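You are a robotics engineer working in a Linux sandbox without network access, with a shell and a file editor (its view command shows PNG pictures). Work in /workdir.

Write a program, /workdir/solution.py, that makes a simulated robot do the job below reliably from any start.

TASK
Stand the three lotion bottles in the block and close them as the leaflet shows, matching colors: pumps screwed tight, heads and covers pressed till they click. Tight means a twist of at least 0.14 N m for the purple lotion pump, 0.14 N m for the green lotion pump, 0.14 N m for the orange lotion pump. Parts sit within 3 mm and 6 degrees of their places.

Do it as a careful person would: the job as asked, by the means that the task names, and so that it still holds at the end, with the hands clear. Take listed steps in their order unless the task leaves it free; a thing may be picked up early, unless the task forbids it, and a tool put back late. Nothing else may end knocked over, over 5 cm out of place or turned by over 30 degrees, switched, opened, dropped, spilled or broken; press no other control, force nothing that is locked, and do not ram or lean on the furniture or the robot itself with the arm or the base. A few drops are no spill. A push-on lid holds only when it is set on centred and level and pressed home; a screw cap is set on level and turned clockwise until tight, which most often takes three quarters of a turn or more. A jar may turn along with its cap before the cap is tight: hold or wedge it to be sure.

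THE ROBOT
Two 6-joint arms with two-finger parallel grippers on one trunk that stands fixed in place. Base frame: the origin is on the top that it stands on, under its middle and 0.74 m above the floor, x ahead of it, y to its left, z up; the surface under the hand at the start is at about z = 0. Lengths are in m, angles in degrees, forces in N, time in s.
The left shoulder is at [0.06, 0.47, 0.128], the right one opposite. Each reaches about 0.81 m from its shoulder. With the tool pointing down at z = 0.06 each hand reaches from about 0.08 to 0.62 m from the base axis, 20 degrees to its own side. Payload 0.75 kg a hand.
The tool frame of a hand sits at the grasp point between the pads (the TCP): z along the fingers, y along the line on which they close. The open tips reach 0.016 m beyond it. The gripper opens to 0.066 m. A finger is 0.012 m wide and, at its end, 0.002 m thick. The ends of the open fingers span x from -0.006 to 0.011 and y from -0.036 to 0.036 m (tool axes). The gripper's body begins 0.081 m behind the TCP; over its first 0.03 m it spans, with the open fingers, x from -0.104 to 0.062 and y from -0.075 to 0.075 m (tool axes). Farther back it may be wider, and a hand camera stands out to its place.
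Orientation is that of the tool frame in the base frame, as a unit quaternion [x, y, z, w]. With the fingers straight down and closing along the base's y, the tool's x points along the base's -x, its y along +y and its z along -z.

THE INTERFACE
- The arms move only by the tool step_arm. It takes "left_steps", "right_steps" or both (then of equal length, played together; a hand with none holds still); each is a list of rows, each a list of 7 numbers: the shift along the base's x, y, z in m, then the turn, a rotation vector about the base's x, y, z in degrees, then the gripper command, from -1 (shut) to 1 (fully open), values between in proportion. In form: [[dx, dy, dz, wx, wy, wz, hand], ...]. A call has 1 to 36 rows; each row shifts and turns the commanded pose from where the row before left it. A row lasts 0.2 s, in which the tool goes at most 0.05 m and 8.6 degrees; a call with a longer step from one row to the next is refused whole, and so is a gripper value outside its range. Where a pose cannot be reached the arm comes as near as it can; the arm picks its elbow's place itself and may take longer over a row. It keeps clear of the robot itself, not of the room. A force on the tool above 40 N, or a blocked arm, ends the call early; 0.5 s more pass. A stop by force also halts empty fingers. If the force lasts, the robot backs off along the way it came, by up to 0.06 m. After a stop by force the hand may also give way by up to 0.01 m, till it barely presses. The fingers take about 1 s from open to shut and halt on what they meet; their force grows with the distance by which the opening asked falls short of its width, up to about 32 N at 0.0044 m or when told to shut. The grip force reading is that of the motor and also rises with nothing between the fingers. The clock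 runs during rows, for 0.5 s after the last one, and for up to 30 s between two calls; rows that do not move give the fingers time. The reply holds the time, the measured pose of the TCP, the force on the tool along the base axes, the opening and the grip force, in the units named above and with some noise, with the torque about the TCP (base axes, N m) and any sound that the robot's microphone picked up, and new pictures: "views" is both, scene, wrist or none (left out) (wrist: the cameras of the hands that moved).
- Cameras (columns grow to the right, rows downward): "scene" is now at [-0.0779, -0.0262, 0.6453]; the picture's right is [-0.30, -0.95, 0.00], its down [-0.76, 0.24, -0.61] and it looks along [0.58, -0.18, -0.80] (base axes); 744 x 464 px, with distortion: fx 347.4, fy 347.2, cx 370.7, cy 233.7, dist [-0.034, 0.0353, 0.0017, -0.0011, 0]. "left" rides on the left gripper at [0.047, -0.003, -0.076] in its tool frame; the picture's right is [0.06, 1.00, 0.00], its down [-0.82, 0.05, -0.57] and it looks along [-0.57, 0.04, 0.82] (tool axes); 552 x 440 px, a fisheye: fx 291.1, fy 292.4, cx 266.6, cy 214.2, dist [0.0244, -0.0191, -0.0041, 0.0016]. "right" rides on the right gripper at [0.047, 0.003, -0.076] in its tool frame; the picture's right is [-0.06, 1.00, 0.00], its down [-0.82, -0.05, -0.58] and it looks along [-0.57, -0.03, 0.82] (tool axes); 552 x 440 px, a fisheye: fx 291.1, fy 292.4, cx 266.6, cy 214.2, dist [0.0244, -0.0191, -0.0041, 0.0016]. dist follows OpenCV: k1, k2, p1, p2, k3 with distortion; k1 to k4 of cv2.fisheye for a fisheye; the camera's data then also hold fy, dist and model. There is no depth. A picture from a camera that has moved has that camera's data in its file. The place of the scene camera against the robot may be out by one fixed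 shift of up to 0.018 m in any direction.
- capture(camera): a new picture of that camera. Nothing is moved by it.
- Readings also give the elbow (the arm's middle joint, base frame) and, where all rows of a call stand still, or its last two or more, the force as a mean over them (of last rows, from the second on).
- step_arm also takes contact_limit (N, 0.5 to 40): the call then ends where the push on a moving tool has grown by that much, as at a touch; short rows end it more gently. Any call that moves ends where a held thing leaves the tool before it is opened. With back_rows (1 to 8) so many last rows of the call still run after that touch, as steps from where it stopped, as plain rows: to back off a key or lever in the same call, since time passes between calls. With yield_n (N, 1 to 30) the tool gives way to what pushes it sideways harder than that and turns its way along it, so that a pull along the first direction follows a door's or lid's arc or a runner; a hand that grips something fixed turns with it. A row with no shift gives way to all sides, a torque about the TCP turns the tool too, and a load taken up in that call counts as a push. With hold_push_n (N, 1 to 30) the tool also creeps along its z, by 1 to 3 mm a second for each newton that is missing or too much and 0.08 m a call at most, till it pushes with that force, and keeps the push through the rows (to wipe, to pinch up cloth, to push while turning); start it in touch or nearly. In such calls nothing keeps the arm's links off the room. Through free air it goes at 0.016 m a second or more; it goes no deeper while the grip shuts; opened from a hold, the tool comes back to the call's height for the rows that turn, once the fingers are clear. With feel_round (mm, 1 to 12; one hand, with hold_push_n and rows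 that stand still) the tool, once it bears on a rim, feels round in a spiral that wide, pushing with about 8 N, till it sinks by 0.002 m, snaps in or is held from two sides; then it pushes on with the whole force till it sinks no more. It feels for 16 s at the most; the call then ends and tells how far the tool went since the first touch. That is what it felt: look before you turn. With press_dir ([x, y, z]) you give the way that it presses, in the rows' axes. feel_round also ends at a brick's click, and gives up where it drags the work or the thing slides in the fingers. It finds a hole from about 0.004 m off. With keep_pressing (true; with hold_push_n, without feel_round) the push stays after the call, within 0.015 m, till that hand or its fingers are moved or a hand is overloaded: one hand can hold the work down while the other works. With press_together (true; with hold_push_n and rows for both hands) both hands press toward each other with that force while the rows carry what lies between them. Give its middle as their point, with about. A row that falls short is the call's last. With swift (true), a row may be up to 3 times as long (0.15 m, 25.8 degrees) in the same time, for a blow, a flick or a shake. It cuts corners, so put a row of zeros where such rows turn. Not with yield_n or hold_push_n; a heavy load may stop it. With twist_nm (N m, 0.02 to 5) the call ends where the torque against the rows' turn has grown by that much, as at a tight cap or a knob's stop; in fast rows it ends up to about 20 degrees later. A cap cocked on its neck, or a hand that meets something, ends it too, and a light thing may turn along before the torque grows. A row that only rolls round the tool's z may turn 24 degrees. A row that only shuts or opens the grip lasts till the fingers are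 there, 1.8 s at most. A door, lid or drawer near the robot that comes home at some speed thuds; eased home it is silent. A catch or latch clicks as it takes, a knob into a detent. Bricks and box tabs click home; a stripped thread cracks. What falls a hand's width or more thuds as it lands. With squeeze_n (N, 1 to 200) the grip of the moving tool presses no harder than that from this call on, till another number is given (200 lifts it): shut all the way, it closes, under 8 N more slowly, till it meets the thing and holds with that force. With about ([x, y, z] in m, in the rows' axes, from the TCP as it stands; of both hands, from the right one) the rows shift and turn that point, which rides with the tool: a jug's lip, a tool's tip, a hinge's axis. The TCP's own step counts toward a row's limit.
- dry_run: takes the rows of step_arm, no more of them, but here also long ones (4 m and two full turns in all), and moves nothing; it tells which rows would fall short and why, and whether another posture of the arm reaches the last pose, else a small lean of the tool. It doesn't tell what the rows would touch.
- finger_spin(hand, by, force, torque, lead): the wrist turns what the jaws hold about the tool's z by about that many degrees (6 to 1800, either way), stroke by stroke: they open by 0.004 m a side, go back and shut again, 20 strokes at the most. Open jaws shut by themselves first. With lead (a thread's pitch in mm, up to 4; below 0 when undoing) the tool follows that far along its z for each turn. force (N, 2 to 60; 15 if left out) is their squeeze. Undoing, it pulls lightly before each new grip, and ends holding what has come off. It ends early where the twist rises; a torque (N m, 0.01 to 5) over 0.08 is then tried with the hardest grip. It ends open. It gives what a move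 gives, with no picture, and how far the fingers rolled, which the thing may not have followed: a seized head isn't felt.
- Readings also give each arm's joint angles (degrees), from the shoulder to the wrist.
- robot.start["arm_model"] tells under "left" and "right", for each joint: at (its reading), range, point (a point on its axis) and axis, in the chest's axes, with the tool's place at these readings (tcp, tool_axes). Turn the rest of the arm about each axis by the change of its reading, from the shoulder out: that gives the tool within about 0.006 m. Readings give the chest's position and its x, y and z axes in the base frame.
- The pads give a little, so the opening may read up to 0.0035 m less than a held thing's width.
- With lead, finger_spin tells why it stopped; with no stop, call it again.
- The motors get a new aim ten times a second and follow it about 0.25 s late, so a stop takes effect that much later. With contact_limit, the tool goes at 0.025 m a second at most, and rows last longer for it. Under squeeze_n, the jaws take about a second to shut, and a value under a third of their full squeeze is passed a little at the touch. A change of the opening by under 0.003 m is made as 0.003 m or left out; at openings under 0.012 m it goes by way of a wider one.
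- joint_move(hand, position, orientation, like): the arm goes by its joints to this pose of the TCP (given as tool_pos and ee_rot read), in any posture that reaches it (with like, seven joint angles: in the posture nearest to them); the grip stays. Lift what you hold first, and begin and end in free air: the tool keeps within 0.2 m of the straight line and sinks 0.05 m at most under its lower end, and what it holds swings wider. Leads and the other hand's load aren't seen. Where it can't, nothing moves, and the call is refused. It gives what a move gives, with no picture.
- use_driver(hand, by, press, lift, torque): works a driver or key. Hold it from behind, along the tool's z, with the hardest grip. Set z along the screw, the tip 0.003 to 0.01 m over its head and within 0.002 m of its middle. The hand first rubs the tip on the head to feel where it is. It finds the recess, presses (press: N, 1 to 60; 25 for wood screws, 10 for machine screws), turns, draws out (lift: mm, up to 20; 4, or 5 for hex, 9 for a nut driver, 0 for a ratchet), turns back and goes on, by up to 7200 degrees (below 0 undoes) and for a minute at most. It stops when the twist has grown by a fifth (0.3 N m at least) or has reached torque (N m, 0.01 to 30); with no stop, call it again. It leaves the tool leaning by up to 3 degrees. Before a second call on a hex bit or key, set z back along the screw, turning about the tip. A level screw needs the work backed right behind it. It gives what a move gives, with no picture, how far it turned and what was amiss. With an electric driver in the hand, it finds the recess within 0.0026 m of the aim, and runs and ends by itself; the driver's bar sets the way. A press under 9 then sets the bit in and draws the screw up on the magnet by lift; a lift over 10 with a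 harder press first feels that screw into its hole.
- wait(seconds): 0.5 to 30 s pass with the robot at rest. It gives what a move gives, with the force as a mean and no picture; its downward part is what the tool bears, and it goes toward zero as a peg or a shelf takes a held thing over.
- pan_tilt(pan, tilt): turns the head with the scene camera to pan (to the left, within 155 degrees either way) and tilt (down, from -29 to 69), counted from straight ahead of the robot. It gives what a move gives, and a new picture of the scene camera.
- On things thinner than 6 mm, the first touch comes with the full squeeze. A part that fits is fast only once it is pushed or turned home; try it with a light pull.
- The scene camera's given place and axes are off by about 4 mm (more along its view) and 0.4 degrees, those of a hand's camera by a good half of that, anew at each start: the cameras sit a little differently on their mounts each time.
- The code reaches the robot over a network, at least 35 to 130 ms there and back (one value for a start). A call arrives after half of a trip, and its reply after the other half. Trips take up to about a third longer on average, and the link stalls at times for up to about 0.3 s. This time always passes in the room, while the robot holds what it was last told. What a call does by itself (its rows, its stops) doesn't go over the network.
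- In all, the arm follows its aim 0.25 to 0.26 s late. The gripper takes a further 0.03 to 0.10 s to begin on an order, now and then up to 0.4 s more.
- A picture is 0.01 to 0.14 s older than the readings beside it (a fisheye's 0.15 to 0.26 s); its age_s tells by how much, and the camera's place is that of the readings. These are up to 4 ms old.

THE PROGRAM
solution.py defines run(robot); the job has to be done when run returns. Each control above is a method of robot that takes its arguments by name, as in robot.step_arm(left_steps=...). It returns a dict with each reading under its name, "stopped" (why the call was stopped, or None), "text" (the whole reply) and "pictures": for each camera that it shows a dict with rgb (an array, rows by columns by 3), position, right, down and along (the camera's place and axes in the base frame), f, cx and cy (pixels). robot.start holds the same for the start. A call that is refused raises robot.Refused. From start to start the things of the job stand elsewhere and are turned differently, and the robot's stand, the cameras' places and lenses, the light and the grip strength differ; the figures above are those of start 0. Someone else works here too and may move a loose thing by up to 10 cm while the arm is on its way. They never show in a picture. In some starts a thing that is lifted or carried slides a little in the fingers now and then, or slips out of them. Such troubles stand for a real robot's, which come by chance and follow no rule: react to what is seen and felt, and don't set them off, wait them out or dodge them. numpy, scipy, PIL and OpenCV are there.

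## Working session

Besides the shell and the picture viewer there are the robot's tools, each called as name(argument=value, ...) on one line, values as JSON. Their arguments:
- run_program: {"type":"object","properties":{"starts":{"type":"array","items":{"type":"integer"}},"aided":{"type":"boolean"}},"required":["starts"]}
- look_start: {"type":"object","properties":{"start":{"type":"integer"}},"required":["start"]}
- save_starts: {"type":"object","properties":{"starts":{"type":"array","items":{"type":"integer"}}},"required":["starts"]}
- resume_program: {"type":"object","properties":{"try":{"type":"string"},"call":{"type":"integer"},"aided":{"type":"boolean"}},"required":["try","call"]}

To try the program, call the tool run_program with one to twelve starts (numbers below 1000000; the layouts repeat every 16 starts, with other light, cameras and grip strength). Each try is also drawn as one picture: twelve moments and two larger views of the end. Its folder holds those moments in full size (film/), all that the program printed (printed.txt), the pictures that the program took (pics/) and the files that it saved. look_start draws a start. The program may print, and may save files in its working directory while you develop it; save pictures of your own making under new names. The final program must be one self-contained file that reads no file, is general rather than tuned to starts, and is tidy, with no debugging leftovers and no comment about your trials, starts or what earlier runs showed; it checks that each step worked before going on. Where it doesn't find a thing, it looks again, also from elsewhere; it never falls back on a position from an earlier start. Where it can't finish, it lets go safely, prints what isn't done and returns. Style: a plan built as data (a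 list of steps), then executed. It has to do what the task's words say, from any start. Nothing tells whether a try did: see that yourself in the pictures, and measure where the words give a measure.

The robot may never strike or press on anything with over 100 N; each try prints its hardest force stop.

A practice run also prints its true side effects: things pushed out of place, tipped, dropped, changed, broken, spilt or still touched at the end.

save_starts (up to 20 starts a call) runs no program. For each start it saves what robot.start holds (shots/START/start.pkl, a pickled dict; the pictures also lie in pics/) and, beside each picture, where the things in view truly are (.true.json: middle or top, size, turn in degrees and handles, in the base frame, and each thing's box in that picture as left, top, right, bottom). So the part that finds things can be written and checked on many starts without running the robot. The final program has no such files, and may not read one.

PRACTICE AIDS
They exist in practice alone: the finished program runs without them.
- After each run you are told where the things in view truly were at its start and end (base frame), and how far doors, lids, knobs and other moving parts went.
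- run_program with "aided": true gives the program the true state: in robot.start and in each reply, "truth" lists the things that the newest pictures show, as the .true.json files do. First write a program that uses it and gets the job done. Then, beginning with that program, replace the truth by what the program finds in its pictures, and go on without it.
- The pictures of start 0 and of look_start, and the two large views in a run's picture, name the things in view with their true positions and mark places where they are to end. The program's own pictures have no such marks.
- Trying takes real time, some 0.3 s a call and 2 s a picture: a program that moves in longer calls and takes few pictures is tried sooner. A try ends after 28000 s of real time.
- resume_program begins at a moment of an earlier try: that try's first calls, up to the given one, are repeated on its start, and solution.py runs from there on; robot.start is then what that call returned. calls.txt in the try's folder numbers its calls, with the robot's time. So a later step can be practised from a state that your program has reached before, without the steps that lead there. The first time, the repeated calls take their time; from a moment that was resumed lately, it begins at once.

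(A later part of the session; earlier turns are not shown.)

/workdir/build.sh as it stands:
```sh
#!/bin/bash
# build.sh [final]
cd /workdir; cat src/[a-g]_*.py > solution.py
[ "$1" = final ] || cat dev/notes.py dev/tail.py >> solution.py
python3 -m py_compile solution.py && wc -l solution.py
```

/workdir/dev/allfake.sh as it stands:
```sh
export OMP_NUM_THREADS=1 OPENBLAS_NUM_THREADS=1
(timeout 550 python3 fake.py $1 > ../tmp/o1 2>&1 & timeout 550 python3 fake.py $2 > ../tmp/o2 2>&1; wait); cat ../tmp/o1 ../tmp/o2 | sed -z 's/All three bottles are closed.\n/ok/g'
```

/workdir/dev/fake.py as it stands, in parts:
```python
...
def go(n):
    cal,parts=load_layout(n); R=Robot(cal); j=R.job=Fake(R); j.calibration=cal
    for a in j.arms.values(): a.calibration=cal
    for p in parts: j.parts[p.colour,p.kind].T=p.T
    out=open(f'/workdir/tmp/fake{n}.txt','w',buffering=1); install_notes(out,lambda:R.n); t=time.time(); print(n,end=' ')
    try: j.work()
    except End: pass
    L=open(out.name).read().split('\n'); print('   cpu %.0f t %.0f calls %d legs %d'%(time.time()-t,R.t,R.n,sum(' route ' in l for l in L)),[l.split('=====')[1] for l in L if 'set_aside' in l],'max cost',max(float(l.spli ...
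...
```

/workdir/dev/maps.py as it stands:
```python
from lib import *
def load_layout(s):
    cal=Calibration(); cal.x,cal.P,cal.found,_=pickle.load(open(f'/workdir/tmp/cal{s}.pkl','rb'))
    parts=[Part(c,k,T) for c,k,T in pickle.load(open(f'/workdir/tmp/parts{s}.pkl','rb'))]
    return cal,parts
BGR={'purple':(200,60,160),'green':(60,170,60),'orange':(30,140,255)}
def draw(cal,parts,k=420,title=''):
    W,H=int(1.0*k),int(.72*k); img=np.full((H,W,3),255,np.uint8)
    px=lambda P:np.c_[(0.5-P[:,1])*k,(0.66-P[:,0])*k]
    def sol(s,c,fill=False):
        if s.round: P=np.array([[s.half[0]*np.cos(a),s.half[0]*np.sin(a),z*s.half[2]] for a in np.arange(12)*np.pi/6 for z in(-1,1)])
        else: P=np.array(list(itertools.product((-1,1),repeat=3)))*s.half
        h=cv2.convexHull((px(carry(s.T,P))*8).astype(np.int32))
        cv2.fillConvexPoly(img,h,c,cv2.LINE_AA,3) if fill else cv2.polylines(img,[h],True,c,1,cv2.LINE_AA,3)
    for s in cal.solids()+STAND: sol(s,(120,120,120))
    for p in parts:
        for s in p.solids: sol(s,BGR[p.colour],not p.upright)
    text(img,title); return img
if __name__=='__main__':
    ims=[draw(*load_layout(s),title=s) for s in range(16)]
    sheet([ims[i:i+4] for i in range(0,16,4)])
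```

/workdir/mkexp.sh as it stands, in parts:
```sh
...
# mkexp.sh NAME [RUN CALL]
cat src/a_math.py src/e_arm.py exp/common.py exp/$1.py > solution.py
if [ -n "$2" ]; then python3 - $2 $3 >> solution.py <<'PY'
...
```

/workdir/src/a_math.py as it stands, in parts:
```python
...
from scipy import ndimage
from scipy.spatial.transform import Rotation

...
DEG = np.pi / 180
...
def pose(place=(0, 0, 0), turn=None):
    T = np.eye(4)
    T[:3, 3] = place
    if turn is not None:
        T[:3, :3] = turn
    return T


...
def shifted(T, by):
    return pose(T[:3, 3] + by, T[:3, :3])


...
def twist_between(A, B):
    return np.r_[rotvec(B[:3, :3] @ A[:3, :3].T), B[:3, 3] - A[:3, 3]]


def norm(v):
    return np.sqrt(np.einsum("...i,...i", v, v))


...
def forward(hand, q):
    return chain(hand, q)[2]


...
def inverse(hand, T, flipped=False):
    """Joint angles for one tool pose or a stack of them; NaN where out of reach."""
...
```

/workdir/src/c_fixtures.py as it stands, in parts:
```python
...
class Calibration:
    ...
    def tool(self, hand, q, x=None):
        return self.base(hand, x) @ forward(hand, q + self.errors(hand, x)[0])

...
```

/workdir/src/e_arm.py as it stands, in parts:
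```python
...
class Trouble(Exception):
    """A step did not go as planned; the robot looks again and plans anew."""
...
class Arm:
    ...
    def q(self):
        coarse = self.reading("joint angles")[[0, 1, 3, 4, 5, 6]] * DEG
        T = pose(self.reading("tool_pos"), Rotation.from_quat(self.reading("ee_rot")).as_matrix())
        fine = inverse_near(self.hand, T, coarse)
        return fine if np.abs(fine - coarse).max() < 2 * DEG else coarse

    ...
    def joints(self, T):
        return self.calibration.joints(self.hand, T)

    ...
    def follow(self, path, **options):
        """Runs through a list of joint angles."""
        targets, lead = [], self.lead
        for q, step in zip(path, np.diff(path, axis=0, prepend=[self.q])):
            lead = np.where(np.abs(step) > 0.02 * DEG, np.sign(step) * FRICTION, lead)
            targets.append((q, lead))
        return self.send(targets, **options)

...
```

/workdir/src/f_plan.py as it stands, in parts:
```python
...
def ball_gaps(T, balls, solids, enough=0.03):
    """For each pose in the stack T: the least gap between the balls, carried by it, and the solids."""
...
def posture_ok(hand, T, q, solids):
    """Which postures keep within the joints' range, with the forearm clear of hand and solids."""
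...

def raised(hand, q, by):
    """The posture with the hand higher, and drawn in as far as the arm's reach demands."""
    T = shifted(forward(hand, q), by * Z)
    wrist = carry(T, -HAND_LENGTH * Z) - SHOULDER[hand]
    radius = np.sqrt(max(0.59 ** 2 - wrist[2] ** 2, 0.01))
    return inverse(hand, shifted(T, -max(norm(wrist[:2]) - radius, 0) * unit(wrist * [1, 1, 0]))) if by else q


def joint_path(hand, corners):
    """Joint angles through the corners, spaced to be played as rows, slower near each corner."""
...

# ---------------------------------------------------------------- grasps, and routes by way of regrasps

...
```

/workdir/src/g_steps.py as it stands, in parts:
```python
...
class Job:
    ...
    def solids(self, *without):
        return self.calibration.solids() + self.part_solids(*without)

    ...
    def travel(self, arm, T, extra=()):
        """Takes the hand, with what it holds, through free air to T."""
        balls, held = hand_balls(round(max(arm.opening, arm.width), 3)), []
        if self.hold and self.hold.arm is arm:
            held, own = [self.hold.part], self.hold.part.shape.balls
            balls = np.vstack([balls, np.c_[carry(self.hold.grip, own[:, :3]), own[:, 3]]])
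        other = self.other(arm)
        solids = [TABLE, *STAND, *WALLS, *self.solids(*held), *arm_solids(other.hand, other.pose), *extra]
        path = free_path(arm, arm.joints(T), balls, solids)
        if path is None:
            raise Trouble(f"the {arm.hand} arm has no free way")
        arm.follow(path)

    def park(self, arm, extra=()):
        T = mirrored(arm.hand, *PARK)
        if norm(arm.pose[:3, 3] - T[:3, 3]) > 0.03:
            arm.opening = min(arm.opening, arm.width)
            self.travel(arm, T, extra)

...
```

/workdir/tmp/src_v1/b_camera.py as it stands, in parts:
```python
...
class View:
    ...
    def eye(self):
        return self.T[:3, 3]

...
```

```bash
cd /workdir && python3 - <<'EOF'
p='src/f_plan.py'; s=open(p).read()
old=s[s.index('def raised('):s.index('# ---------------------------------------------------------------- grasps, and routes')]
new='''def joint_path(hand, a, b):
    """Joint angles from a to b, spaced to be played as rows, slower near both ends."""
    sweep = max(np.abs(b - a).max(), np.abs(b - a)[[1, 2, 4]].sum() / 2)
    step = twist_between(forward(hand, a), forward(hand, b))
    n = int(max(norm(step[3:]) / 0.03, norm(step[:3]) / (7 * DEG), sweep / (7 * DEG))) + 2
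    share = np.arange(1, n + 1) / n
    return a + (share - 0.08 * np.sin(2 * np.pi * share))[:, None] * (b - a)


def waypoints(hand, q, chance):
    """Postures by which the hand may get away from q: higher, drawn back, or nearer to a raised rest."""
    T, rest = forward(hand, q), np.r_[q[0], 0, 65 * DEG, 0, 95 * DEG, q[5]]
    lifted = [shifted(T, up * Z) @ pose(-back * Z) for up in (0, 0.025, 0.05, 0.09, 0.15) for back in (0, 0.03, 0.07)]
    share = chance.uniform(0, 1, (50, 1)) ** 1.5
    blends = q + share * (rest - q) + chance.normal(0, DEG, (50, 6)) * np.sqrt(share) * [25, 10, 15, 15, 15, 25]
    return np.vstack([inverse(hand, np.array(lifted[1:])), blends])


def free_path(arm, goal, balls, solids, chance):
    """The shortest joint path to the goal, over waypoints, that keeps the balls clear of the solids."""
    ends = np.array([arm.q, goal])
    tools = np.array([arm.calibration.tool(arm.hand, q) for q in ends])
    end_gaps = ball_gaps(tools, balls, solids)

    def clear(postures):
        T = np.array([arm.calibration.tool(arm.hand, q) for q in postures])
        away = norm(T[:, None, :3, 3] - tools[:, :3, 3])
        needed = np.minimum((end_gaps - 0.003 + 0.2 * away).min(1), 0.022)
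        return (ball_gaps(T, balls, solids) >= needed) & (posture_ok(arm.hand, T, postures, solids) | (away[:, 0] < 0.03))

    if not np.isfinite(goal).all():
        return None
    nodes = np.vstack([waypoints(arm.hand, q, chance) for q in ends])
    nodes = nodes[np.isfinite(nodes).all(1)]
    nodes = np.vstack([ends, nodes[clear(nodes)]])
    lengths, passed = norm((nodes[:, None] - nodes) * [1, 1, 0.8, 0.4, 0.4, 0.2]) + 0.05, {}
    for _ in range(600):
        following = csgraph.dijkstra(lengths, indices=1, return_predecessors=True)[1]
        legs = [(0, following[0])]
        while legs[-1][1] > 1:
            legs.append((legs[-1][1], following[legs[-1][1]]))
        if legs[-1][1] < 0:
            break
        for i, j in sorted(set(legs) - set(passed), key=min):
            path = joint_path(arm.hand, nodes[i], nodes[j])
            if not clear(np.vstack([path, (path + np.vstack([nodes[i], path[:-1]])) / 2])).all():
                lengths[i, j] = lengths[j, i] = 0
                break
            passed[i, j] = path
        else:
            return np.vstack([passed[leg] for leg in legs])
    return None


'''
s=s.replace(old,new); open(p,'w').write(s)
p='src/a_math.py'; s=open(p).read()
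s=s.replace('from scipy.spatial','from scipy.sparse import csgraph\nfrom scipy.spatial'); open(p,'w').write(s)
p='src/g_steps.py'; s=open(p).read()
s=s.replace('free_path(arm, arm.joints(T), balls, solids)','free_path(arm, arm.joints(T), balls, solids, self.chance)'); open(p,'w').write(s)
EOF
cd dev; bash allfake.sh "0 1 2 3 4 5 6 7" "8 9 10 11 12 13 14 15"
```

```text
0 ok   cpu 20 t 636 calls 266 legs 13 [] max cost 0.56
1 ok   cpu 13 t 668 calls 283 legs 14 [] max cost 0.4
2 Looking again: the right arm has no free way.
ok   cpu 24 t 688 calls 281 legs 14 [] max cost 1.24
3 Looking again: the left arm has no free way.
ok   cpu 29 t 665 calls 279 legs 15 [] max cost 1.37
4 ok   cpu 30 t 690 calls 290 legs 15 [] max cost 0.78
5 ok   cpu 20 t 651 calls 267 legs 13 [] max cost 0.36
6 ok   cpu 35 t 700 calls 297 legs 16 [] max cost 1.02
7 ok   cpu 25 t 625 calls 266 legs 13 [] max cost 0.76
8 Looking again: the left arm has no free way.
Looking again: the left arm has no free way.
Looking again: no hand can take the green pump.
   cpu 36 t 370 calls 145 legs 10 [] max cost 1.51
9 Looking again: the right arm has no free way.
Looking again: the right arm has no free way.
ok   cpu 27 t 741 calls 302 legs 15 [' set_aside green pump'] max cost 1.01
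10 Looking again: the right arm has no free way.
ok   cpu 26 t 694 calls 290 legs 15 [] max cost 0.4
11 ok   cpu 14 t 653 calls 275 legs 13 [' set_aside green pump'] max cost 0.5
12 Looking again: the right arm has no free way.
ok   cpu 40 t 767 calls 309 legs 16 [] max cost 1.33
13 ok   cpu 9 t 629 calls 258 legs 12 [] max cost 0.25
14 ok   cpu 24 t 678 calls 281 legs 14 [] max cost 0.44
15 Looking again: the right arm has no free way.
ok   cpu 29 t 661 calls 283 legs 14 [] max cost 1.04
```

```bash
cd /workdir/dev && cat > t27.py <<'EOF'
import lib
from fake import *
old=lib.free_path
def fp(arm,goal,balls,solids,chance):
    r=old(arm,goal,balls,solids,chance)
    if r is None:
        ends=np.array([arm.q,goal]); T=np.array([arm.calibration.tool(arm.hand,q) for q in ends]); g=ball_gaps(T,balls,solids)
        print('\n q',ends/DEG,'p',T[:,:3,3]*1e3,'gaps',g*1e3,'ok',posture_ok(arm.hand,T,ends,solids))
        for e in (0,1):
            d=[(ball_gaps(T[e:e+1],balls,[s])[0],s) for s in solids]; d.sort(key=lambda x:x[0]); print('  ',e,[(round(x*1e3),(s.T[:3,3]*1e3).astype(int).tolist()) for x,s in d[:3]])
        raise End
    return r
lib.free_path=fp
for n in map(int,sys.argv[1:]):
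    try: go(n)
    except End: pass
EOF
export OMP_NUM_THREADS=1 OPENBLAS_NUM_THREADS=1; (python3 t27.py 2 3 8 > ../tmp/o1 2>&1 & python3 t27.py 9 10 12 15 > ../tmp/o2 2>&1; wait); cat ../tmp/o1 ../tmp/o2 | grep -v cpu
```

```text
2 
 q [[ 98.78   6.85 126.96 -43.38  61.56 -57.26]
 [ 69.64  42.45  46.28 -19.91  40.16  21.91]] p [[ 142.32 -166.27   56.51]
 [ 349.53  169.33  193.6 ]] gaps [26.25 14.21] ok [ True  True]
   0 [(26, [325, 89, 0]), (30, [300, 0, -100]), (30, [0, 0, 350])]
   1 [(14, [353, 174, 98]), (29, [353, 174, 55]), (30, [300, 0, -100])]
3 
 q [[ 48.93  20.52  81.1   12.2   67.75 -45.13]
 [114.69  18.65 123.85 -20.8   95.61 161.02]] p [[356.08  69.63 135.41]
 [ 54.03 274.28  59.17]] gaps [24.58 25.11] ok [ True  True]
   0 [(25, [356, 53, 98]), (28, [356, 53, 55]), (30, [300, 0, -100])]
   1 [(25, [109, 318, 21]), (29, [76, 292, 21]), (30, [300, 0, -100])]
8 
 q [[ 56.68  37.16  52.14   0.52  86.18 -33.78]
 [109.47  29.06 102.87 -32.13 103.52 155.91]] p [[355.52  13.28 136.39]
 [ 58.83 186.57  58.01]] gaps [23.98  4.47] ok [ True  True]
   0 [(24, [355, 6, 98]), (30, [355, 6, 55]), (30, [300, 0, -100])]
   1 [(4, [0, 0, 350]), (25, [113, 232, 20]), (29, [81, 205, 20])]
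9 
 q [[103.28  17.53 119.2  -47.32  79.35 140.12]
 [ 44.56  40.02  44.24  33.34  78.33 114.25]] p [[ 142.08 -162.49   58.97]
 [ 413.4    26.21  191.76]] gaps [23.25 14.21] ok [ True  True]
   0 [(23, [0, 0, 350]), (30, [300, 0, -100]), (30, [60, 470, 12])]
   1 [(14, [410, 34, 98]), (29, [410, 34, 55]), (30, [300, 0, -100])]
10 
 q [[111.39   7.56 134.06 -50.94  72.25 141.83]
 [ 72.07  41.6   40.6  -37.78  98.16 -92.73]] p [[ 113.72 -200.56   58.1 ]
 [ 338.72    5.37  191.7 ]] gaps [30.   14.21] ok [ True  True]
   0 [(30, [300, 0, -100]), (30, [0, 0, 350]), (30, [60, 470, 12])]
   1 [(14, [346, 2, 98]), (29, [346, 2, 55]), (30, [300, 0, -100])]
12 
 q [[109.67   9.53 131.27 -47.91  70.85 140.23]
 [ 66.67  26.59  66.76 -32.75  94.61 -77.3 ]] p [[ 123.71 -190.56   58.07]
 [ 351.33  -92.68  191.7 ]] gaps [28.44 14.21] ok [ True  True]
   0 [(28, [225, -212, 43]), (30, [300, 0, -100]), (30, [0, 0, 350])]
   1 [(14, [357, -97, 98]), (29, [357, -97, 55]), (30, [300, 0, -100])]
15 
 q [[ 50.96  48.85  44.9    0.86  87.88 -33.25]
 [ 76.5   -5.14 130.36   1.21  55.62  19.12]] p [[ 409.76  -28.43   62.43]
 [ 121.28 -197.78   60.6 ]] gaps [17.16 30.  ] ok [ True  True]
   0 [(17, [335, -107, 74]), (23, [381, 45, 55]), (25, [388, 20, 32])]
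   1 [(30, [300, 0, -100]), (30, [0, 0, 350]), (30, [60, 470, 12])]
```

```bash
cd /workdir && python3 - <<'EOF'
p='src/f_plan.py'; s=open(p).read()
s=s.replace('''                lengths[i, j] = lengths[j, i] = 0
                break''','''                lengths[i, j] = lengths[j, i] = np.inf
                for k in {i, j} - {0, 1}:
                    lengths[k] += 0.04
                    lengths[:, k] += 0.04
                break''')
open(p,'w').write(s)
EOF
cd dev; bash allfake.sh "2 3 8 15" "9 10 12 6"; grep -h "route\|=====\|release" ../tmp/fake8.txt | grep -v "=====" | head -20
```

```text
2 ok   cpu 17 t 656 calls 270 legs 13 [] max cost 1.24
3 Looking again: the left arm has no free way.
ok   cpu 28 t 670 calls 280 legs 15 [] max cost 1.37
8 Looking again: the left arm has no free way.
Looking again: the left arm has no free way.
Looking again: no hand can take the green pump.
   cpu 33 t 377 calls 148 legs 10 [] max cost 1.51
15 Looking again: the right arm has no free way.
ok   cpu 29 t 664 calls 283 legs 14 [] max cost 1.04
9 Looking again: the right arm has no free way.
ok   cpu 22 t 740 calls 299 legs 15 [' set_aside green pump'] max cost 1.01
10 ok   cpu 15 t 675 calls 281 legs 14 [] max cost 0.4
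12 ok   cpu 30 t 716 calls 296 legs 15 [] max cost 1.33
6 ok   cpu 31 t 703 calls 298 legs 16 [] max cost 1.02
0 route purple bottle left lean 0 w42 o60 c0.00  -> seat
7 release lean 0 c0.01 q [46.4 15.8 91.7 -3.7 74.2 -44.3]
13 route orange bottle left lean 8 w42 o60 c0.02  -> seat
20 release lean 7 c0.02 q [57.2 39.2 53.2 0.6 82.9 -33.8]
26 route green bottle left lean 61 w42 o54 c0.85  -> seat
28 route green bottle left lean 61 w42 o54 c1.51  -> seat
28 route green bottle left lean 61 w42 o54 c0.85  -> seat
37 release lean -30 c1.08 q [44.2 14.8 99.1 25.6 50.2 117.1]
43 route purple pump right lean 8 w30 o48 c0.08  -> [200.0 -200.0 25.4] up0
51 release lean 0 c0.03 q [60.8 -1.9 124.3 1.5 58.7 92.9]
56 route purple pump right lean -38 w30 o48 c0.12  -> seat
64 release lean 52 c0.46 q [68.4 43.7 44.2 -17.9 43.5 26.2]
93 route orange pump right lean 19 w30 o37 c0.47  -> [200.0 -200.0 25.4] up0
102 release lean 15 c0.06 q [70.9 -0.1 123.5 -15.4 62.1 111.7]
107 route orange pump right lean -45 w30 o48 c0.16  -> seat
116 release lean 45 c0.36 q [64.2 14.6 88.6 -29.2 40.4 46.2]
148    trouble in route : no hand can take the green pump
```

```bash
cd /workdir/dev && cat > t27.py <<'EOF'
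import lib
from fake import *
old=lib.free_path
def fp(arm,goal,balls,solids,chance):
    r=old(arm,goal,balls,solids,chance)
    if r is None:
        ends=np.array([arm.q,goal]); tools=np.array([arm.calibration.tool(arm.hand,q) for q in ends]); g=ball_gaps(tools,balls,solids)
        print('\n q',ends/DEG,'gaps',g*1e3)
        def why(P):
            T=np.array([arm.calibration.tool(arm.hand,q) for q in P]); away=norm(T[:,None,:3,3]-tools[:,:3,3]); need=np.minimum((g-.003+.2*away).min(1),.022)
            return (ball_gaps(T,balls,solids)>=need),posture_ok(arm.hand,T,P,solids)|(away[:,0]<.03)
        for e in (0,1):
            N=waypoints(arm.hand,ends[e],chance); N=N[np.isfinite(N).all(1)]; a,b=why(N); print(e,len(N),'gap ok',a.sum(),'posture ok',b.sum())
            R=[why(joint_path(arm.hand,ends[e],n)) for n in N[a&b]]; print('   edges gap ok',sum(r[0].all() for r in R),'posture',sum(r[1].all() for r in R))
        raise End
    return r
lib.free_path=fp
for n in map(int,sys.argv[1:]):
    try: go(n)
    except End: pass
EOF
export OMP_NUM_THREADS=1 OPENBLAS_NUM_THREADS=1; (python3 t27.py 3 8 > ../tmp/o1 2>&1 & python3 t27.py 9 15 > ../tmp/o2 2>&1; wait); cat ../tmp/o1 ../tmp/o2 | grep -v cpu
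```

```text
3 
 q [[ 48.93  20.52  81.1   12.2   67.75 -45.13]
 [114.69  18.65 123.85 -20.8   95.61 161.02]] gaps [24.58 25.11]
0 63 gap ok 57 posture ok 63
   edges gap ok 50 posture 57
1 64 gap ok 47 posture ok 33
   edges gap ok 19 posture 22
8 
 q [[ 56.68  37.16  52.14   0.52  86.18 -33.78]
 [109.47  29.06 102.87 -32.13 103.52 155.91]] gaps [23.98  4.47]
0 57 gap ok 50 posture ok 55
   edges gap ok 39 posture 49
1 64 gap ok 21 posture ok 23
   edges gap ok 1 posture 9
9 
 q [[103.28  17.53 119.2  -47.32  79.35 140.12]
 [ 44.56  40.02  44.24  33.34  78.33 114.25]] gaps [23.25 14.21]
0 64 gap ok 21 posture ok 56
   edges gap ok 6 posture 18
1 57 gap ok 53 posture ok 53
   edges gap ok 47 posture 50
15 
 q [[ 50.96  48.85  44.9    0.86  87.88 -33.25]
 [ 76.5   -5.14 130.36   1.21  55.62  19.12]] gaps [17.16 30.  ]
0 56 gap ok 41 posture ok 54
   edges gap ok 1 posture 39
1 64 gap ok 49 posture ok 63
   edges gap ok 44 posture 48
```

```bash
cd /workdir && python3 - <<'EOF'
p='src/f_plan.py'; s=open(p).read()
old=s[s.index('def waypoints('):s.index('# ---------------------------------------------------------------- grasps, and routes')]
new='''def waypoints(hand, q, chance):
    """Postures by which the hand may get away from q: higher, drawn back, or nearer to a raised rest."""
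    T, rest = forward(hand, q), np.r_[np.clip(q[0], 20 * DEG, 75 * DEG), 0, 75 * DEG, 0, 75 * DEG, q[5]]
    lifted = [shifted(T, up * Z) @ pose(-back * Z) for up in (0, 0.025, 0.05, 0.09, 0.15) for back in (0, 0.03, 0.07)]
    share = chance.uniform(0, 1, (60, 1))
    blends = q + share * (rest - q + chance.normal(0, DEG, (60, 6)) * [20, 10, 15, 15, 15, 25])
    found = np.vstack([q, inverse(hand, np.array(lifted[1:])), blends])
    return found[np.isfinite(found).all(1)]


def free_path(arm, goal, balls, solids, chance, margin):
    """A short joint path to the goal, over two waypoints, that keeps the balls clear of the solids."""
    tools = np.array([arm.calibration.tool(arm.hand, q) for q in (arm.q, goal)])
    end_gaps = ball_gaps(tools, balls, solids)
    first, last = waypoints(arm.hand, arm.q, chance), waypoints(arm.hand, goal, chance)
    nodes = np.vstack([first, last])

    @functools.cache
    def leg(i, j):
        """The path between two nodes, or None if it is not clear."""
        if i == j:
            return nodes[:0]
        path = joint_path(arm.hand, nodes[i], nodes[j])
        postures = np.vstack([path, (path + np.vstack([nodes[i], path[:-1]])) / 2])
        T = np.array([arm.calibration.tool(arm.hand, q) for q in postures])
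        away = norm(T[:, None, :3, 3] - tools[:, :3, 3])
        needed = np.minimum((end_gaps - 0.003 + 8 * margin * away).min(1), margin)
        ok = (posture_ok(arm.hand, T, postures, solids) | (away[:, 0] < 0.03)).all()
        return path if ok and (ball_gaps(T, balls, solids) >= needed).all() else None

    n = len(first)
    lengths = norm((nodes[:, None] - nodes) * [1, 1, 0.8, 0.4, 0.4, 0.2]) + 0.05 * (1 - np.eye(len(nodes)))
    totals = lengths[0, :n, None] + lengths[:n, n:] + lengths[n:, n]
    for _ in range(300):
        i, j = np.unravel_index(totals.argmin(), totals.shape)
        if leg(0, i) is None:
            totals[i] = np.inf
        elif leg(n + j, n) is None:
            totals[:, j] = np.inf
        elif leg(i, n + j) is None:
            totals[i] += 0.06
            totals[:, j] += 0.06
            totals[i, j] = np.inf
        else:
            return np.vstack([leg(0, i), leg(i, n + j), leg(n + j, n)])
    return None


'''
s=s.replace(old,new); open(p,'w').write(s)
p='src/a_math.py'; s=open(p).read()
s=s.replace('from scipy.sparse import csgraph\n',''); open(p,'w').write(s)
p='src/g_steps.py'; s=open(p).read()
old=s[s.index('        path = free_path('):s.index('    def park(')]
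new='''        for margin in (0.022, 0.014, 0.008) if np.isfinite(arm.joints(T)).all() else ():
            path = free_path(arm, arm.joints(T), balls, solids, self.chance, margin)
            if path is not None:
                return arm.follow(path)
        raise Trouble(f"the {arm.hand} arm has no free way")

'''
s=s.replace(old,new); open(p,'w').write(s)
EOF
cd dev; bash allfake.sh "2 3 8 15" "9 10 12 6"; ./../build.sh
```

```text
2 ok   cpu 18 t 661 calls 268 legs 13 [] max cost 1.24
3 ok   cpu 24 t 672 calls 281 legs 14 [] max cost 1.2
8 Looking again: the left arm has no free way.
Looking again: the left arm has no free way.
Looking again: the left arm has no free way.
   cpu 20 t 66 calls 28 legs 5 [] max cost 1.38
15 Looking again: the right arm has no free way.
ok   cpu 36 t 672 calls 283 legs 14 [] max cost 0.96
9 Looking again: the right arm has no free way.
ok   cpu 21 t 722 calls 292 legs 15 [' set_aside green pump'] max cost 1.01
10 ok   cpu 13 t 677 calls 281 legs 14 [] max cost 0.4
12 ok   cpu 29 t 724 calls 295 legs 15 [] max cost 1.33
6 ok   cpu 28 t 708 calls 299 legs 16 [] max cost 1.02
1962 solution.py
```

run_program(starts=[13], aided=true)

```text
start 13: the program ran to its end; ended at 3193 s after 1117 calls; force stops 0; side effects: none; picture: runs/020_start13/film.png
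truly, at the start (base frame, m): capping block middle [0.316, 0.075, 0.027], turned -89.0 degrees; purple lotion bottle middle [0.433, 0.201, 0.053], turned 82.0 degrees; green lotion bottle middle [0.226, 0.248, 0.053], turned 79.0 degrees; orange lotion bottle middle [0.337, 0.264, 0.053], turned -160.0 degrees; purple lotion pump middle [0.168, -0.184, 0.025], turned -129.0 degrees; purple pump head middle [0.23, 0.074, 0.019], turned 78.0 degrees; purple pump cover middle [0.448, -0.219, 0.027], turned 76.0 degrees; green lotion pump middle [0.407, 0.057, 0.025], turned -169.0 degrees; green pump head middle [0.179, 0.324, 0.019], turned -148.0 degrees; green pump cover middle [0.311, -0.227, 0.028], turned -104.0 degrees; orange lotion pump middle [0.336, -0.11, 0.066], turned -90.0 degrees; orange pump head middle [0.195, -0.017, 0.019], turned 73.0 degrees; orange pump cover middle [0.176, -0.294, 0.018], turned 4.0 degrees; pump rack middle [0.336, -0.11, 0.043], turned -90.0 degrees; white prep board middle [0.326, 0.09, 0.005], turned -90.0 degrees; capping leaflet middle [0.593, 0.09, 0.133], turned -90.0 degrees
truly, at the end (base frame, m): capping block middle [0.314, 0.071, 0.027], turned -88.0 degrees; purple lotion bottle middle [0.32, 0.157, 0.063], turned -89.0 degrees; green lotion bottle middle [0.323, 0.071, 0.063], turned -88.0 degrees; orange lotion bottle middle [0.325, -0.013, 0.063], turned -89.0 degrees; purple lotion pump middle [0.32, 0.157, 0.081], turned 75.0 degrees; purple pump head middle [0.23, 0.074, 0.019], turned 78.0 degrees; purple pump cover middle [0.448, -0.219, 0.027], turned 76.0 degrees; green lotion pump middle [0.323, 0.071, 0.081], turned 9.0 degrees; green pump head middle [0.322, 0.072, 0.13], turned -148.0 degrees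; green pump cover middle [0.116, -0.093, 0.018], turned -56.0 degrees; orange lotion pump middle [0.325, -0.013, 0.083], turned -5.0 degrees; orange pump head middle [0.195, -0.017, 0.019], turned 73.0 degrees; orange pump cover middle [0.176, -0.294, 0.018], turned 4.0 degrees; guest towel middle [0.296, -0.403, 0.019], its own corners [[0.24, -0.294, 0.003], [0.224, -0.432, 0.019], [0.186, -0.512, 0.007], [0.309, -0.305, 0.041]], 32% lying open; pump rack middle [0.336, -0.11, 0.043], turned -90.0 degrees; white prep board middle [0.326, 0.09, 0.005], turned -90.0 degrees
Looking again: the orange pump is not where it should be.
Looking again: the hand could not be brought into place.
Looking again: the purple pump was not found.
Looking again: the orange pump is not where it should be.
Looking again: the purple pump was not found.
Looking again: the orange pump is not where it should be.
Looking again: the purple pump was not found.
Looking again: the hand could not be brought into place.
Looking again: the purple pump was not found.
Looking again: the orange pump is not where it should be.
Looking again: the purple pump was not found.
Looking again: the hand could not be brought into place.
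Looking again: the purple pump was not found.
Looking again: the green head cannot be made out in the fingers.
Looking again: the green head is not where it should be.
Looking again: the green pump was not found.
Looking again: the green pump was not found.
Looking again: the green pump was not found.
Not done: purple pump, green pump, orange pump, purple head, orange head, purple cover, green cover, orange cover.
cpu 264 calls 1118
```

```bash
cd /workdir && head -215 runs/020_start13/dbg.txt | cut -c1-200 | sed -n '42,215p'
```

```text
44    travel right [250.0 -260.0 200.0] [-0.8 -3.1 1.4][-0.2 0.1 0.1]
45    look 1 bl 65/77 bo 17/21 ra 44/55 stray [-0.1 -0.1 -0.0][-0.0 0.0 0.0]
47    travel right [300.0 -420.0 250.0] [1.4 0.9 0.3][-0.4 -0.2 0.0]
47 found purple bottle q0.71 m0.8 [437.2 201.4 45.5] tilt 0
47 found green bottle q0.66 m0.8 [230.2 249.1 45.9] tilt 0
47 found orange bottle q0.77 m1.3 [341.1 264.8 45.9] tilt 0
47 found purple pump q0.79 m1.0 [185.2 -194.9 25.7] tilt 91
47 found green pump q0.77 m1.0 [406.8 76.7 25.4] tilt 91
47 found orange pump q0.68 m1.0 [339.0 -109.3 85.8] tilt 0
47 found purple head q0.75 m1.0 [233.5 74.9 19.3] tilt 1
47 found green head q0.85 m0.9 [183.4 325.3 19.2] tilt 1
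47 found orange head q0.62 m1.0 [198.2 -15.9 19.2] tilt 1
47 found purple cover q0.69 m1.0 [450.9 -219.0 27.5] tilt 1
47 found green cover q0.72 m1.0 [313.6 -226.3 27.7] tilt 1
47 found orange cover q0.73 m1.0 [178.7 -292.9 17.3] tilt 1
47 t138 ===== place purple bottle
47 route purple bottle left lean 0 w42 o60 c0.04  -> seat
48    travel left [437.4 204.0 127.5] [0.6 -3.7 -5.7][-0.6 0.0 -0.3]
49    look 1 bl 81/107 bo 39/39 stray [-0.1 0.0 0.1][0.0 0.0 0.0]
49 refit purple bottle q0.60 [-0.3 0.4 -0.2][-0.0 -0.0 -0.2]
50    move [-0.2 0.8 0.9][-0.2 0.3 0.3] [0.1, -0.6, 2.3]
50    settle 0 [-0.2 0.8 0.9][-0.2 0.3 0.3]
51    move [0.1 0.6 0.5][0.0 0.1 0.2] [1.3, -0.7, 1.7]
52    settle 1 [0.3 -0.0 -0.0][0.0 0.1 -0.0]
54    move [-1.7 0.2 -2.5][0.3 0.3 -0.2] [-0.1, -0.1, -3.7]
55    look 1 bl 54/78 bo 24/24 stray [-0.1 -0.0 0.0][-0.0 0.0 0.0]
55 hold purple bottle q0.51 tool axes [-0.5 -0.1 0.0][-0.2 0.7 0.1] w40.6
57    travel left [327.0 158.8 109.9] [1.0 0.6 0.5][0.4 0.7 0.4]
58    look 1 bl 133/166 bo 42/42 ra 62/78 stray [0.1 -0.1 -0.1][-0.0 -0.0 0.0]
58 hold purple bottle q0.47 tool axes [0.9 0.6 -0.5][0.6 -0.5 0.1] w40.6
58 release lean 1 c0.01 q [47.1 14.0 94.9 3.5 74.3 -42.4]
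59    move [-0.3 -0.6 -0.6][-0.1 -0.0 -0.4] [4.3, -2.2, -0.5]
60    move [0.2 2.1 -0.6][-0.0 -0.1 0.2] [-0.3, -0.1, 0.2]
63    settle 3 [-0.1 0.4 -0.8][0.3 0.1 0.0]
64    move [-1.5 1.3 -1.2][0.3 0.2 -0.0] [0.5, -1.3, 1.0]
65 t206 felt purple bottle 0 [0.5 -0.1 0.1][-0.3 0.8 -0.8] F [3.9, -5.2, 3.8] T [0.06, -0.07, -0.06] heard None | None
67    move [-0.3 -0.1 8.1][-0.1 -0.2 -0.1] [-1.2, -1.0, -3.0]
68    look 1 bl 281/315 bo 33/34 ra 84/99 stray [0.1 -0.2 -0.1][-0.0 -0.0 -0.0]
68 refit purple bottle q0.60 [0.6 -0.0 0.3][-0.0 0.4 -0.2]
68 t211 ===== place orange bottle
68 route orange bottle left lean -0 w42 o60 c0.00  -> seat
69    travel left [341.9 262.0 127.9] [1.7 2.0 -1.7][-0.3 -0.5 0.1]
70    look 1 bl 73/104 bo 58/58 ra 59/63 stray [0.1 -0.0 -0.1][-0.0 0.0 0.0]
70 refit orange bottle q0.60 [0.3 -0.0 -0.3][0.0 -0.1 0.8]
71    move [-0.3 0.6 -1.2][0.3 0.1 0.1] [1.2, -0.4, 1.9]
71    settle 0 [-0.3 0.6 -1.2][0.3 0.1 0.1]
72    move [-0.5 -1.8 0.5][0.2 0.2 -0.1] [1.2, -0.6, 1.8]
73    settle 1 [-0.5 -0.2 -0.4][-0.1 -0.1 0.1]
75    move [-2.5 2.7 -11.0][1.1 1.3 -0.1] [-0.3, 0.4, -4.2]
76    look 1 bl 37/49 bo 42/42 ra 23/30 stray [-0.1 -0.1 0.0][-0.0 0.0 -0.0]
76 hold orange bottle q0.44 tool axes [-0.3 0.7 -0.3][0.9 0.1 0.0] w40.6
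77    travel left [330.8 -10.1 108.8] [-0.4 -0.7 1.5][0.1 -0.1 -0.1]
78    look 1 bl 192/220 bo 4/6 ra 19/24 stray [-0.1 0.1 -0.0][0.0 0.0 0.0]
78 hold orange bottle q0.66 tool axes [-1.0 -0.3 0.3][-0.5 0.8 -0.1] w40.6
78 release lean 1 c0.05 q [59.4 45.8 41.8 1.7 95.9 59.8]
79    move [1.2 0.2 -5.3][0.2 0.1 -0.2] [5.5, -9.4, -0.1]
80    move [-0.6 0.6 -0.5][0.2 0.2 -0.3] [5.3, -9.7, -0.9]
82    settle 2 [0.0 -0.4 1.3][-0.2 -0.1 0.1]
83    move [0.9 -1.0 0.1][-0.3 -0.4 0.1] [0.9, 0.1, 0.6]
84 t258 felt orange bottle 0 [1.9 -0.7 -0.8][-0.4 0.3 -0.0] F [0.3, -2.3, 8.8] T [0.02, 0.07, -0.05] heard None | None
86    move [1.4 1.3 0.6][-0.2 0.1 0.2] [-5.2, 8.5, -2.1]
87    look 1 bl 223/267 bo 25/25 ra 27/30 stray [0.0 -0.1 -0.1][0.0 0.0 0.0]
87 refit orange bottle q0.66 [0.3 -0.6 -0.1][0.2 0.4 0.0]
87 t263 ===== place green bottle
87 route green bottle left lean 0 w42 o60 c0.00  -> seat
88    travel left [232.7 248.5 127.9] [1.6 -0.1 -1.7][0.2 -0.2 0.2]
89    look 1 bl 33/37 bo 63/63 stray [-0.0 -0.0 0.1][-0.0 0.0 0.0]
89 refit green bottle q0.66 [0.2 -0.0 -0.2][0.0 -0.1 -0.5]
90    move [-2.2 -0.3 -2.8][0.3 0.1 0.0] [0.9, -0.4, 2.0]
92    settle 2 [0.4 -0.2 -1.2][0.4 0.3 -0.1]
93    move [2.0 -0.4 1.8][-0.4 -0.2 -0.0] [0.5, 0.0, 2.7]
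94    settle 1 [-0.2 -0.4 0.8][-0.2 -0.1 -0.2]
96    move [-1.4 -0.3 0.5][-0.1 0.1 0.5] [0.5, 0.3, -5.0]
97    look 1 bl 6/6 bo 51/51 stray [-0.1 -0.0 0.0][-0.0 0.0 0.0]
97 hold green bottle q0.53 tool axes [-0.2 0.5 -0.3][0.3 0.3 0.2] w40.6
99    travel left [325.9 76.1 109.8] [-2.0 -1.6 -0.5][0.2 0.2 0.1]
100    look 1 bl 109/109 bo 5/5 ra 11/19 stray [0.0 0.0 -0.0][0.0 -0.0 0.0]
100 hold green bottle q0.64 tool axes [1.9 -0.3 0.5][-0.2 0.9 -0.0] w40.6
100 release lean 1 c0.05 q [54.5 26.3 76.1 2.9 80.7 -125.3]
101    move [1.0 1.0 0.9][0.2 0.2 0.1] [-3.5, 4.2, -2.3]
102    move [1.3 -0.6 1.5][-0.2 -0.2 -0.1] [3.5, -3.6, -1.0]
103    settle 1 [0.0 0.4 -0.7][-0.1 -0.2 -0.2]
104    move [-0.0 0.3 -12.0][0.9 0.7 -0.1] [3.2, -2.8, 1.5]
105 t317 felt green bottle 0 [0.0 -1.7 -0.7][1.1 1.3 0.2] F [4.2, -4.6, 5.3] T [-0.08, -0.13, -0.02] heard None | None
107    move [-2.1 -0.5 7.5][-0.4 -0.2 -0.3] [-0.4, 0.5, -3.2]
108    look 1 bl 144/147 bo 21/21 ra 22/37 stray [0.1 -0.1 0.1][-0.0 -0.0 0.0]
108 refit green bottle q0.71 [0.3 -0.6 -0.3][0.1 0.1 -0.1]
108 t322 ===== place orange pump
108 route orange pump right lean -0 w30 o48 c0.00  -> seat
110    travel left [300.0 420.0 250.0] [2.2 -1.0 0.3][0.2 0.3 -0.0]
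111    travel right [341.0 -107.4 145.5] [0.3 -1.0 -5.1][-0.8 0.4 0.3]
112    look 1 bl 57/59 bo 58/58 ra 43/54 stray [-0.0 0.1 -0.0][0.0 -0.0 -0.0]
112 refit orange pump q0.65 [0.1 -0.1 0.2][-0.0 0.0 -0.3]
113    move [0.5 0.5 -0.9][-0.3 0.1 0.3] [0.1, 0.9, 2.1]
113    settle 0 [0.5 0.5 -0.9][-0.3 0.1 0.3]
114    move [-0.2 1.5 0.3][0.0 -0.1 -0.4] [-0.2, -1.3, 1.4]
115    settle 1 [0.4 0.7 0.2][0.1 0.0 0.1]
117    move [0.2 -1.4 -0.1][-0.1 0.2 0.0] [0.4, -0.3, -3.5]
118    look 1 bl 72/75 bo 50/50 ra 39/44 stray [0.1 0.1 -0.1][0.0 -0.0 0.0]
118 hold orange pump q0.45 tool axes [-0.5 0.1 1.8][0.0 0.5 -0.0] w28.7
119    travel right [331.4 -9.3 195.8] [-1.3 0.7 3.5][0.3 -0.2 0.2]
120    look 1 bl 226/238 bo 19/20 ra 34/47 stray [0.0 0.1 0.0][0.0 -0.0 0.0]
120 hold orange pump q0.52 tool axes [0.1 0.3 -0.7][0.1 -0.9 0.0] w28.7
120 release lean -0 c0.07 q [62.1 41.4 33.1 -4.8 103.4 51.1]
120 refit orange bottle q0.67 [0.3 -0.6 -0.0][0.1 0.0 -0.0]
121    move [0.1 0.4 0.3][-0.1 -0.3 -0.2] [0.9, 2.0, 0.8]
122    move [2.2 -1.2 -3.6][-0.3 -0.0 -0.1] [4.2, 7.6, 0.3]
123    settle 1 [0.2 0.2 -0.9][0.2 0.5 0.2]
124    move [-0.6 0.3 -0.1][-0.0 -0.2 0.2] [3.8, 5.2, 0.4]
125 t377 felt orange pump 0 [1.2 0.2 -1.2][1.7 -1.3 -0.2] F [-3.4, -1.3, 8.5] T [-0.2, 0.09, -0.07] heard None | None
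127    move [1.6 -0.4 -14.3][-1.2 1.2 -0.2] [-3.4, -7.4, -2.6]
128    look 1 bl 201/224 bo 26/26 ra 33/38 stray [0.1 0.2 -0.0][0.0 0.0 0.0]
128 refit orange pump q0.39 [0.1 -0.1 1.6][0.2 -0.1 -0.0]
128 t382 ===== screw orange pump
129    travel right [325.9 -9.1 166.6] [-0.3 0.8 -5.2][0.1 0.0 0.1]
130    look 1 bl 165/170 bo 25/25 ra 26/35 stray [0.0 -0.1 -0.0][-0.0 -0.0 -0.0]
130 refit orange pump q0.25 [0.0 1.4 0.0][-0.0 -0.0 0.0]
130    trouble in execute : the orange pump is not where it should be
131    move [-0.6 -1.2 4.6][0.5 -0.2 0.2] [-4.1, -7.6, -3.3]
133    travel right [300.0 -420.0 250.0] [0.7 0.3 -2.8][0.1 -0.2 0.1]
135    travel left [220.0 280.0 220.0] [5.1 -0.3 -3.8][0.5 0.4 0.1]
136    look 1 bl 61/63 bo 87/87 stray [0.0 -0.1 -0.1][0.0 0.0 -0.0]
137    travel left [360.0 360.0 190.0] [-2.6 -0.8 0.0][-0.6 0.8 0.3]
138    look 1 bl 186/203 bo 92/94 ra 82/89 stray [0.0 0.0 0.0][0.0 -0.0 -0.0]
139    travel left [470.0 270.0 190.0] [-1.4 0.5 3.0][-0.3 0.0 -0.5]
140    look 1 bl 130/150 bo 69/70 ra 33/37 stray [0.2 -0.0 -0.0][-0.0 -0.0 0.0]
141    travel left [420.0 120.0 190.0] [1.1 -0.4 0.2][-0.1 -0.4 -0.0]
142    look 1 bl 124/129 bo 100/101 ra 19/22 stray [0.0 0.0 -0.1][0.0 -0.0 0.0]
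143    travel left [400.0 160.0 190.0] [0.5 0.5 0.3][-0.0 -0.5 -0.3]
144    look 1 bl 157/168 bo 40/40 ra 6/13 stray [-0.1 -0.0 0.1][-0.0 0.0 0.0]
145    travel left [250.0 40.0 190.0] [-1.0 0.1 -1.9][-0.3 -0.1 0.2]
146    look 1 bl 222/226 bo 65/65 ra 48/52 stray [-0.0 0.0 -0.1][0.0 0.0 0.0]
147    travel left [300.0 140.0 200.0] [1.6 0.5 -0.3][0.1 0.1 0.0]
148    look 1 bl 189/198 bo 64/64 stray [0.1 0.0 -0.2][-0.0 -0.0 -0.0]
149    travel left [120.0 160.0 200.0] [-0.9 0.2 3.1][-0.0 -0.1 -0.2]
150    look 1 bl 132/143 bo 45/45 stray [-0.0 0.0 0.1][0.0 -0.0 -0.0]
151    travel left [150.0 120.0 210.0] [1.9 -2.4 -4.9][0.7 0.2 0.2]
152    look 1 bl 185/189 bo 61/62 ra 74/78 stray [-0.1 -0.0 0.1][-0.0 -0.0 -0.0]
153    travel left [250.0 260.0 200.0] [-1.5 2.2 2.5][-0.1 0.5 0.1]
154    look 1 bl 195/203 bo 27/27 ra 9/9 stray [0.1 -0.0 -0.1][0.0 -0.0 -0.0]
156    travel left [300.0 420.0 250.0] [0.1 -1.8 1.2][0.0 -0.1 -0.4]
157    travel right [220.0 -280.0 220.0] [0.2 1.2 -1.1][-1.2 0.9 -0.3]
158    look 1 bo 67/68 ra 51/57 stray [-0.0 -0.2 -0.1][-0.0 0.0 0.0]
159    travel right [360.0 -360.0 190.0] [2.1 1.2 -1.6][0.5 0.8 -0.0]
160    look 1 bl 150/179 bo 108/113 ra 77/105 stray [0.1 -0.1 0.0][-0.0 -0.0 -0.0]
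161    travel right [470.0 -270.0 190.0] [-2.2 -1.1 1.4][0.1 0.2 0.2]
162    look 1 bl 39/50 bo 67/68 ra 67/84 stray [0.0 0.1 0.2][0.0 0.0 -0.0]
163    travel right [420.0 -120.0 190.0] [2.8 -1.2 1.4][0.4 -0.1 0.3]
164    look 1 bl 50/50 bo 69/69 ra 77/89 stray [-0.0 0.1 0.1][0.0 0.0 -0.0]
165    travel right [400.0 -160.0 190.0] [-1.5 -0.2 0.9][0.3 -0.2 -0.0]
166    look 1 bl 158/171 bo 28/29 ra 51/56 stray [-0.1 0.1 0.0][0.0 0.0 0.0]
167    travel right [250.0 -40.0 190.0] [-0.8 0.6 0.1][-0.0 0.1 0.2]
168    look 1 bl 198/206 bo 43/44 ra 68/84 stray [0.1 0.1 -0.1][-0.0 -0.0 0.0]
169    travel right [300.0 -140.0 200.0] [2.3 0.3 -1.7][0.1 -0.0 -0.1]
170    look 1 bl 37/37 bo 39/40 ra 77/91 stray [-0.0 -0.1 0.0][-0.0 0.0 0.0]
171    travel right [120.0 -160.0 200.0] [-1.6 -0.5 -0.2][0.1 0.4 0.0]
172    look 1 bl 15/22 bo 21/21 ra 63/68 stray [0.0 -0.0 0.0][-0.0 -0.0 -0.0]
173    travel right [150.0 -120.0 210.0] [1.3 2.4 -1.2][0.0 0.3 0.0]
174    look 1 bl 118/157 bo 103/104 ra 60/83 stray [0.1 -0.0 0.0][-0.0 -0.0 -0.0]
175    travel right [250.0 -260.0 200.0] [-0.7 -0.3 2.0][-0.3 0.4 -0.3]
176    look 1 bl 72/82 bo 18/19 ra 45/54 stray [-0.0 -0.1 0.0][-0.0 0.0 0.0]
178    travel right [300.0 -420.0 250.0] [0.1 0.1 -0.4][-0.2 0.1 0.4]
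178 confirm purple bottle q0.72 [1.4 0.1 0.3][0.3 -1.6 -0.5]
178 confirm green bottle q0.70 [1.3 -0.8 0.3][-0.1 -1.5 1.0]
178 confirm orange bottle q0.71 [0.8 -0.2 0.1][-0.3 0.1 0.2]
178 confirm purple pump q0.79 [1.1 0.9 0.6][-0.3 0.1 0.1]
178 confirm green pump q0.77 [2.0 0.3 0.3][-0.5 -0.4 0.2]
178 confirm orange pump q0.59 [0.7 -0.2 -1.5][0.1 -0.7 -0.1]
178 confirm purple head q0.75 [0.0 0.1 -0.1][0.1 -0.0 0.2]
178 confirm green head q0.87 [-0.1 0.1 0.0][0.4 -0.4 -0.7]
178 confirm orange head q0.62 [-0.1 -0.0 0.0][-0.0 -0.1 -0.1]
178 confirm purple cover q0.68 [-0.1 -0.1 0.0][0.4 0.1 -0.1]
178 confirm green cover q0.74 [0.0 -0.1 0.1][0.1 -0.1 0.2]
178 confirm orange cover q0.75 [-0.1 0.1 0.2][0.0 0.3 0.9]
```

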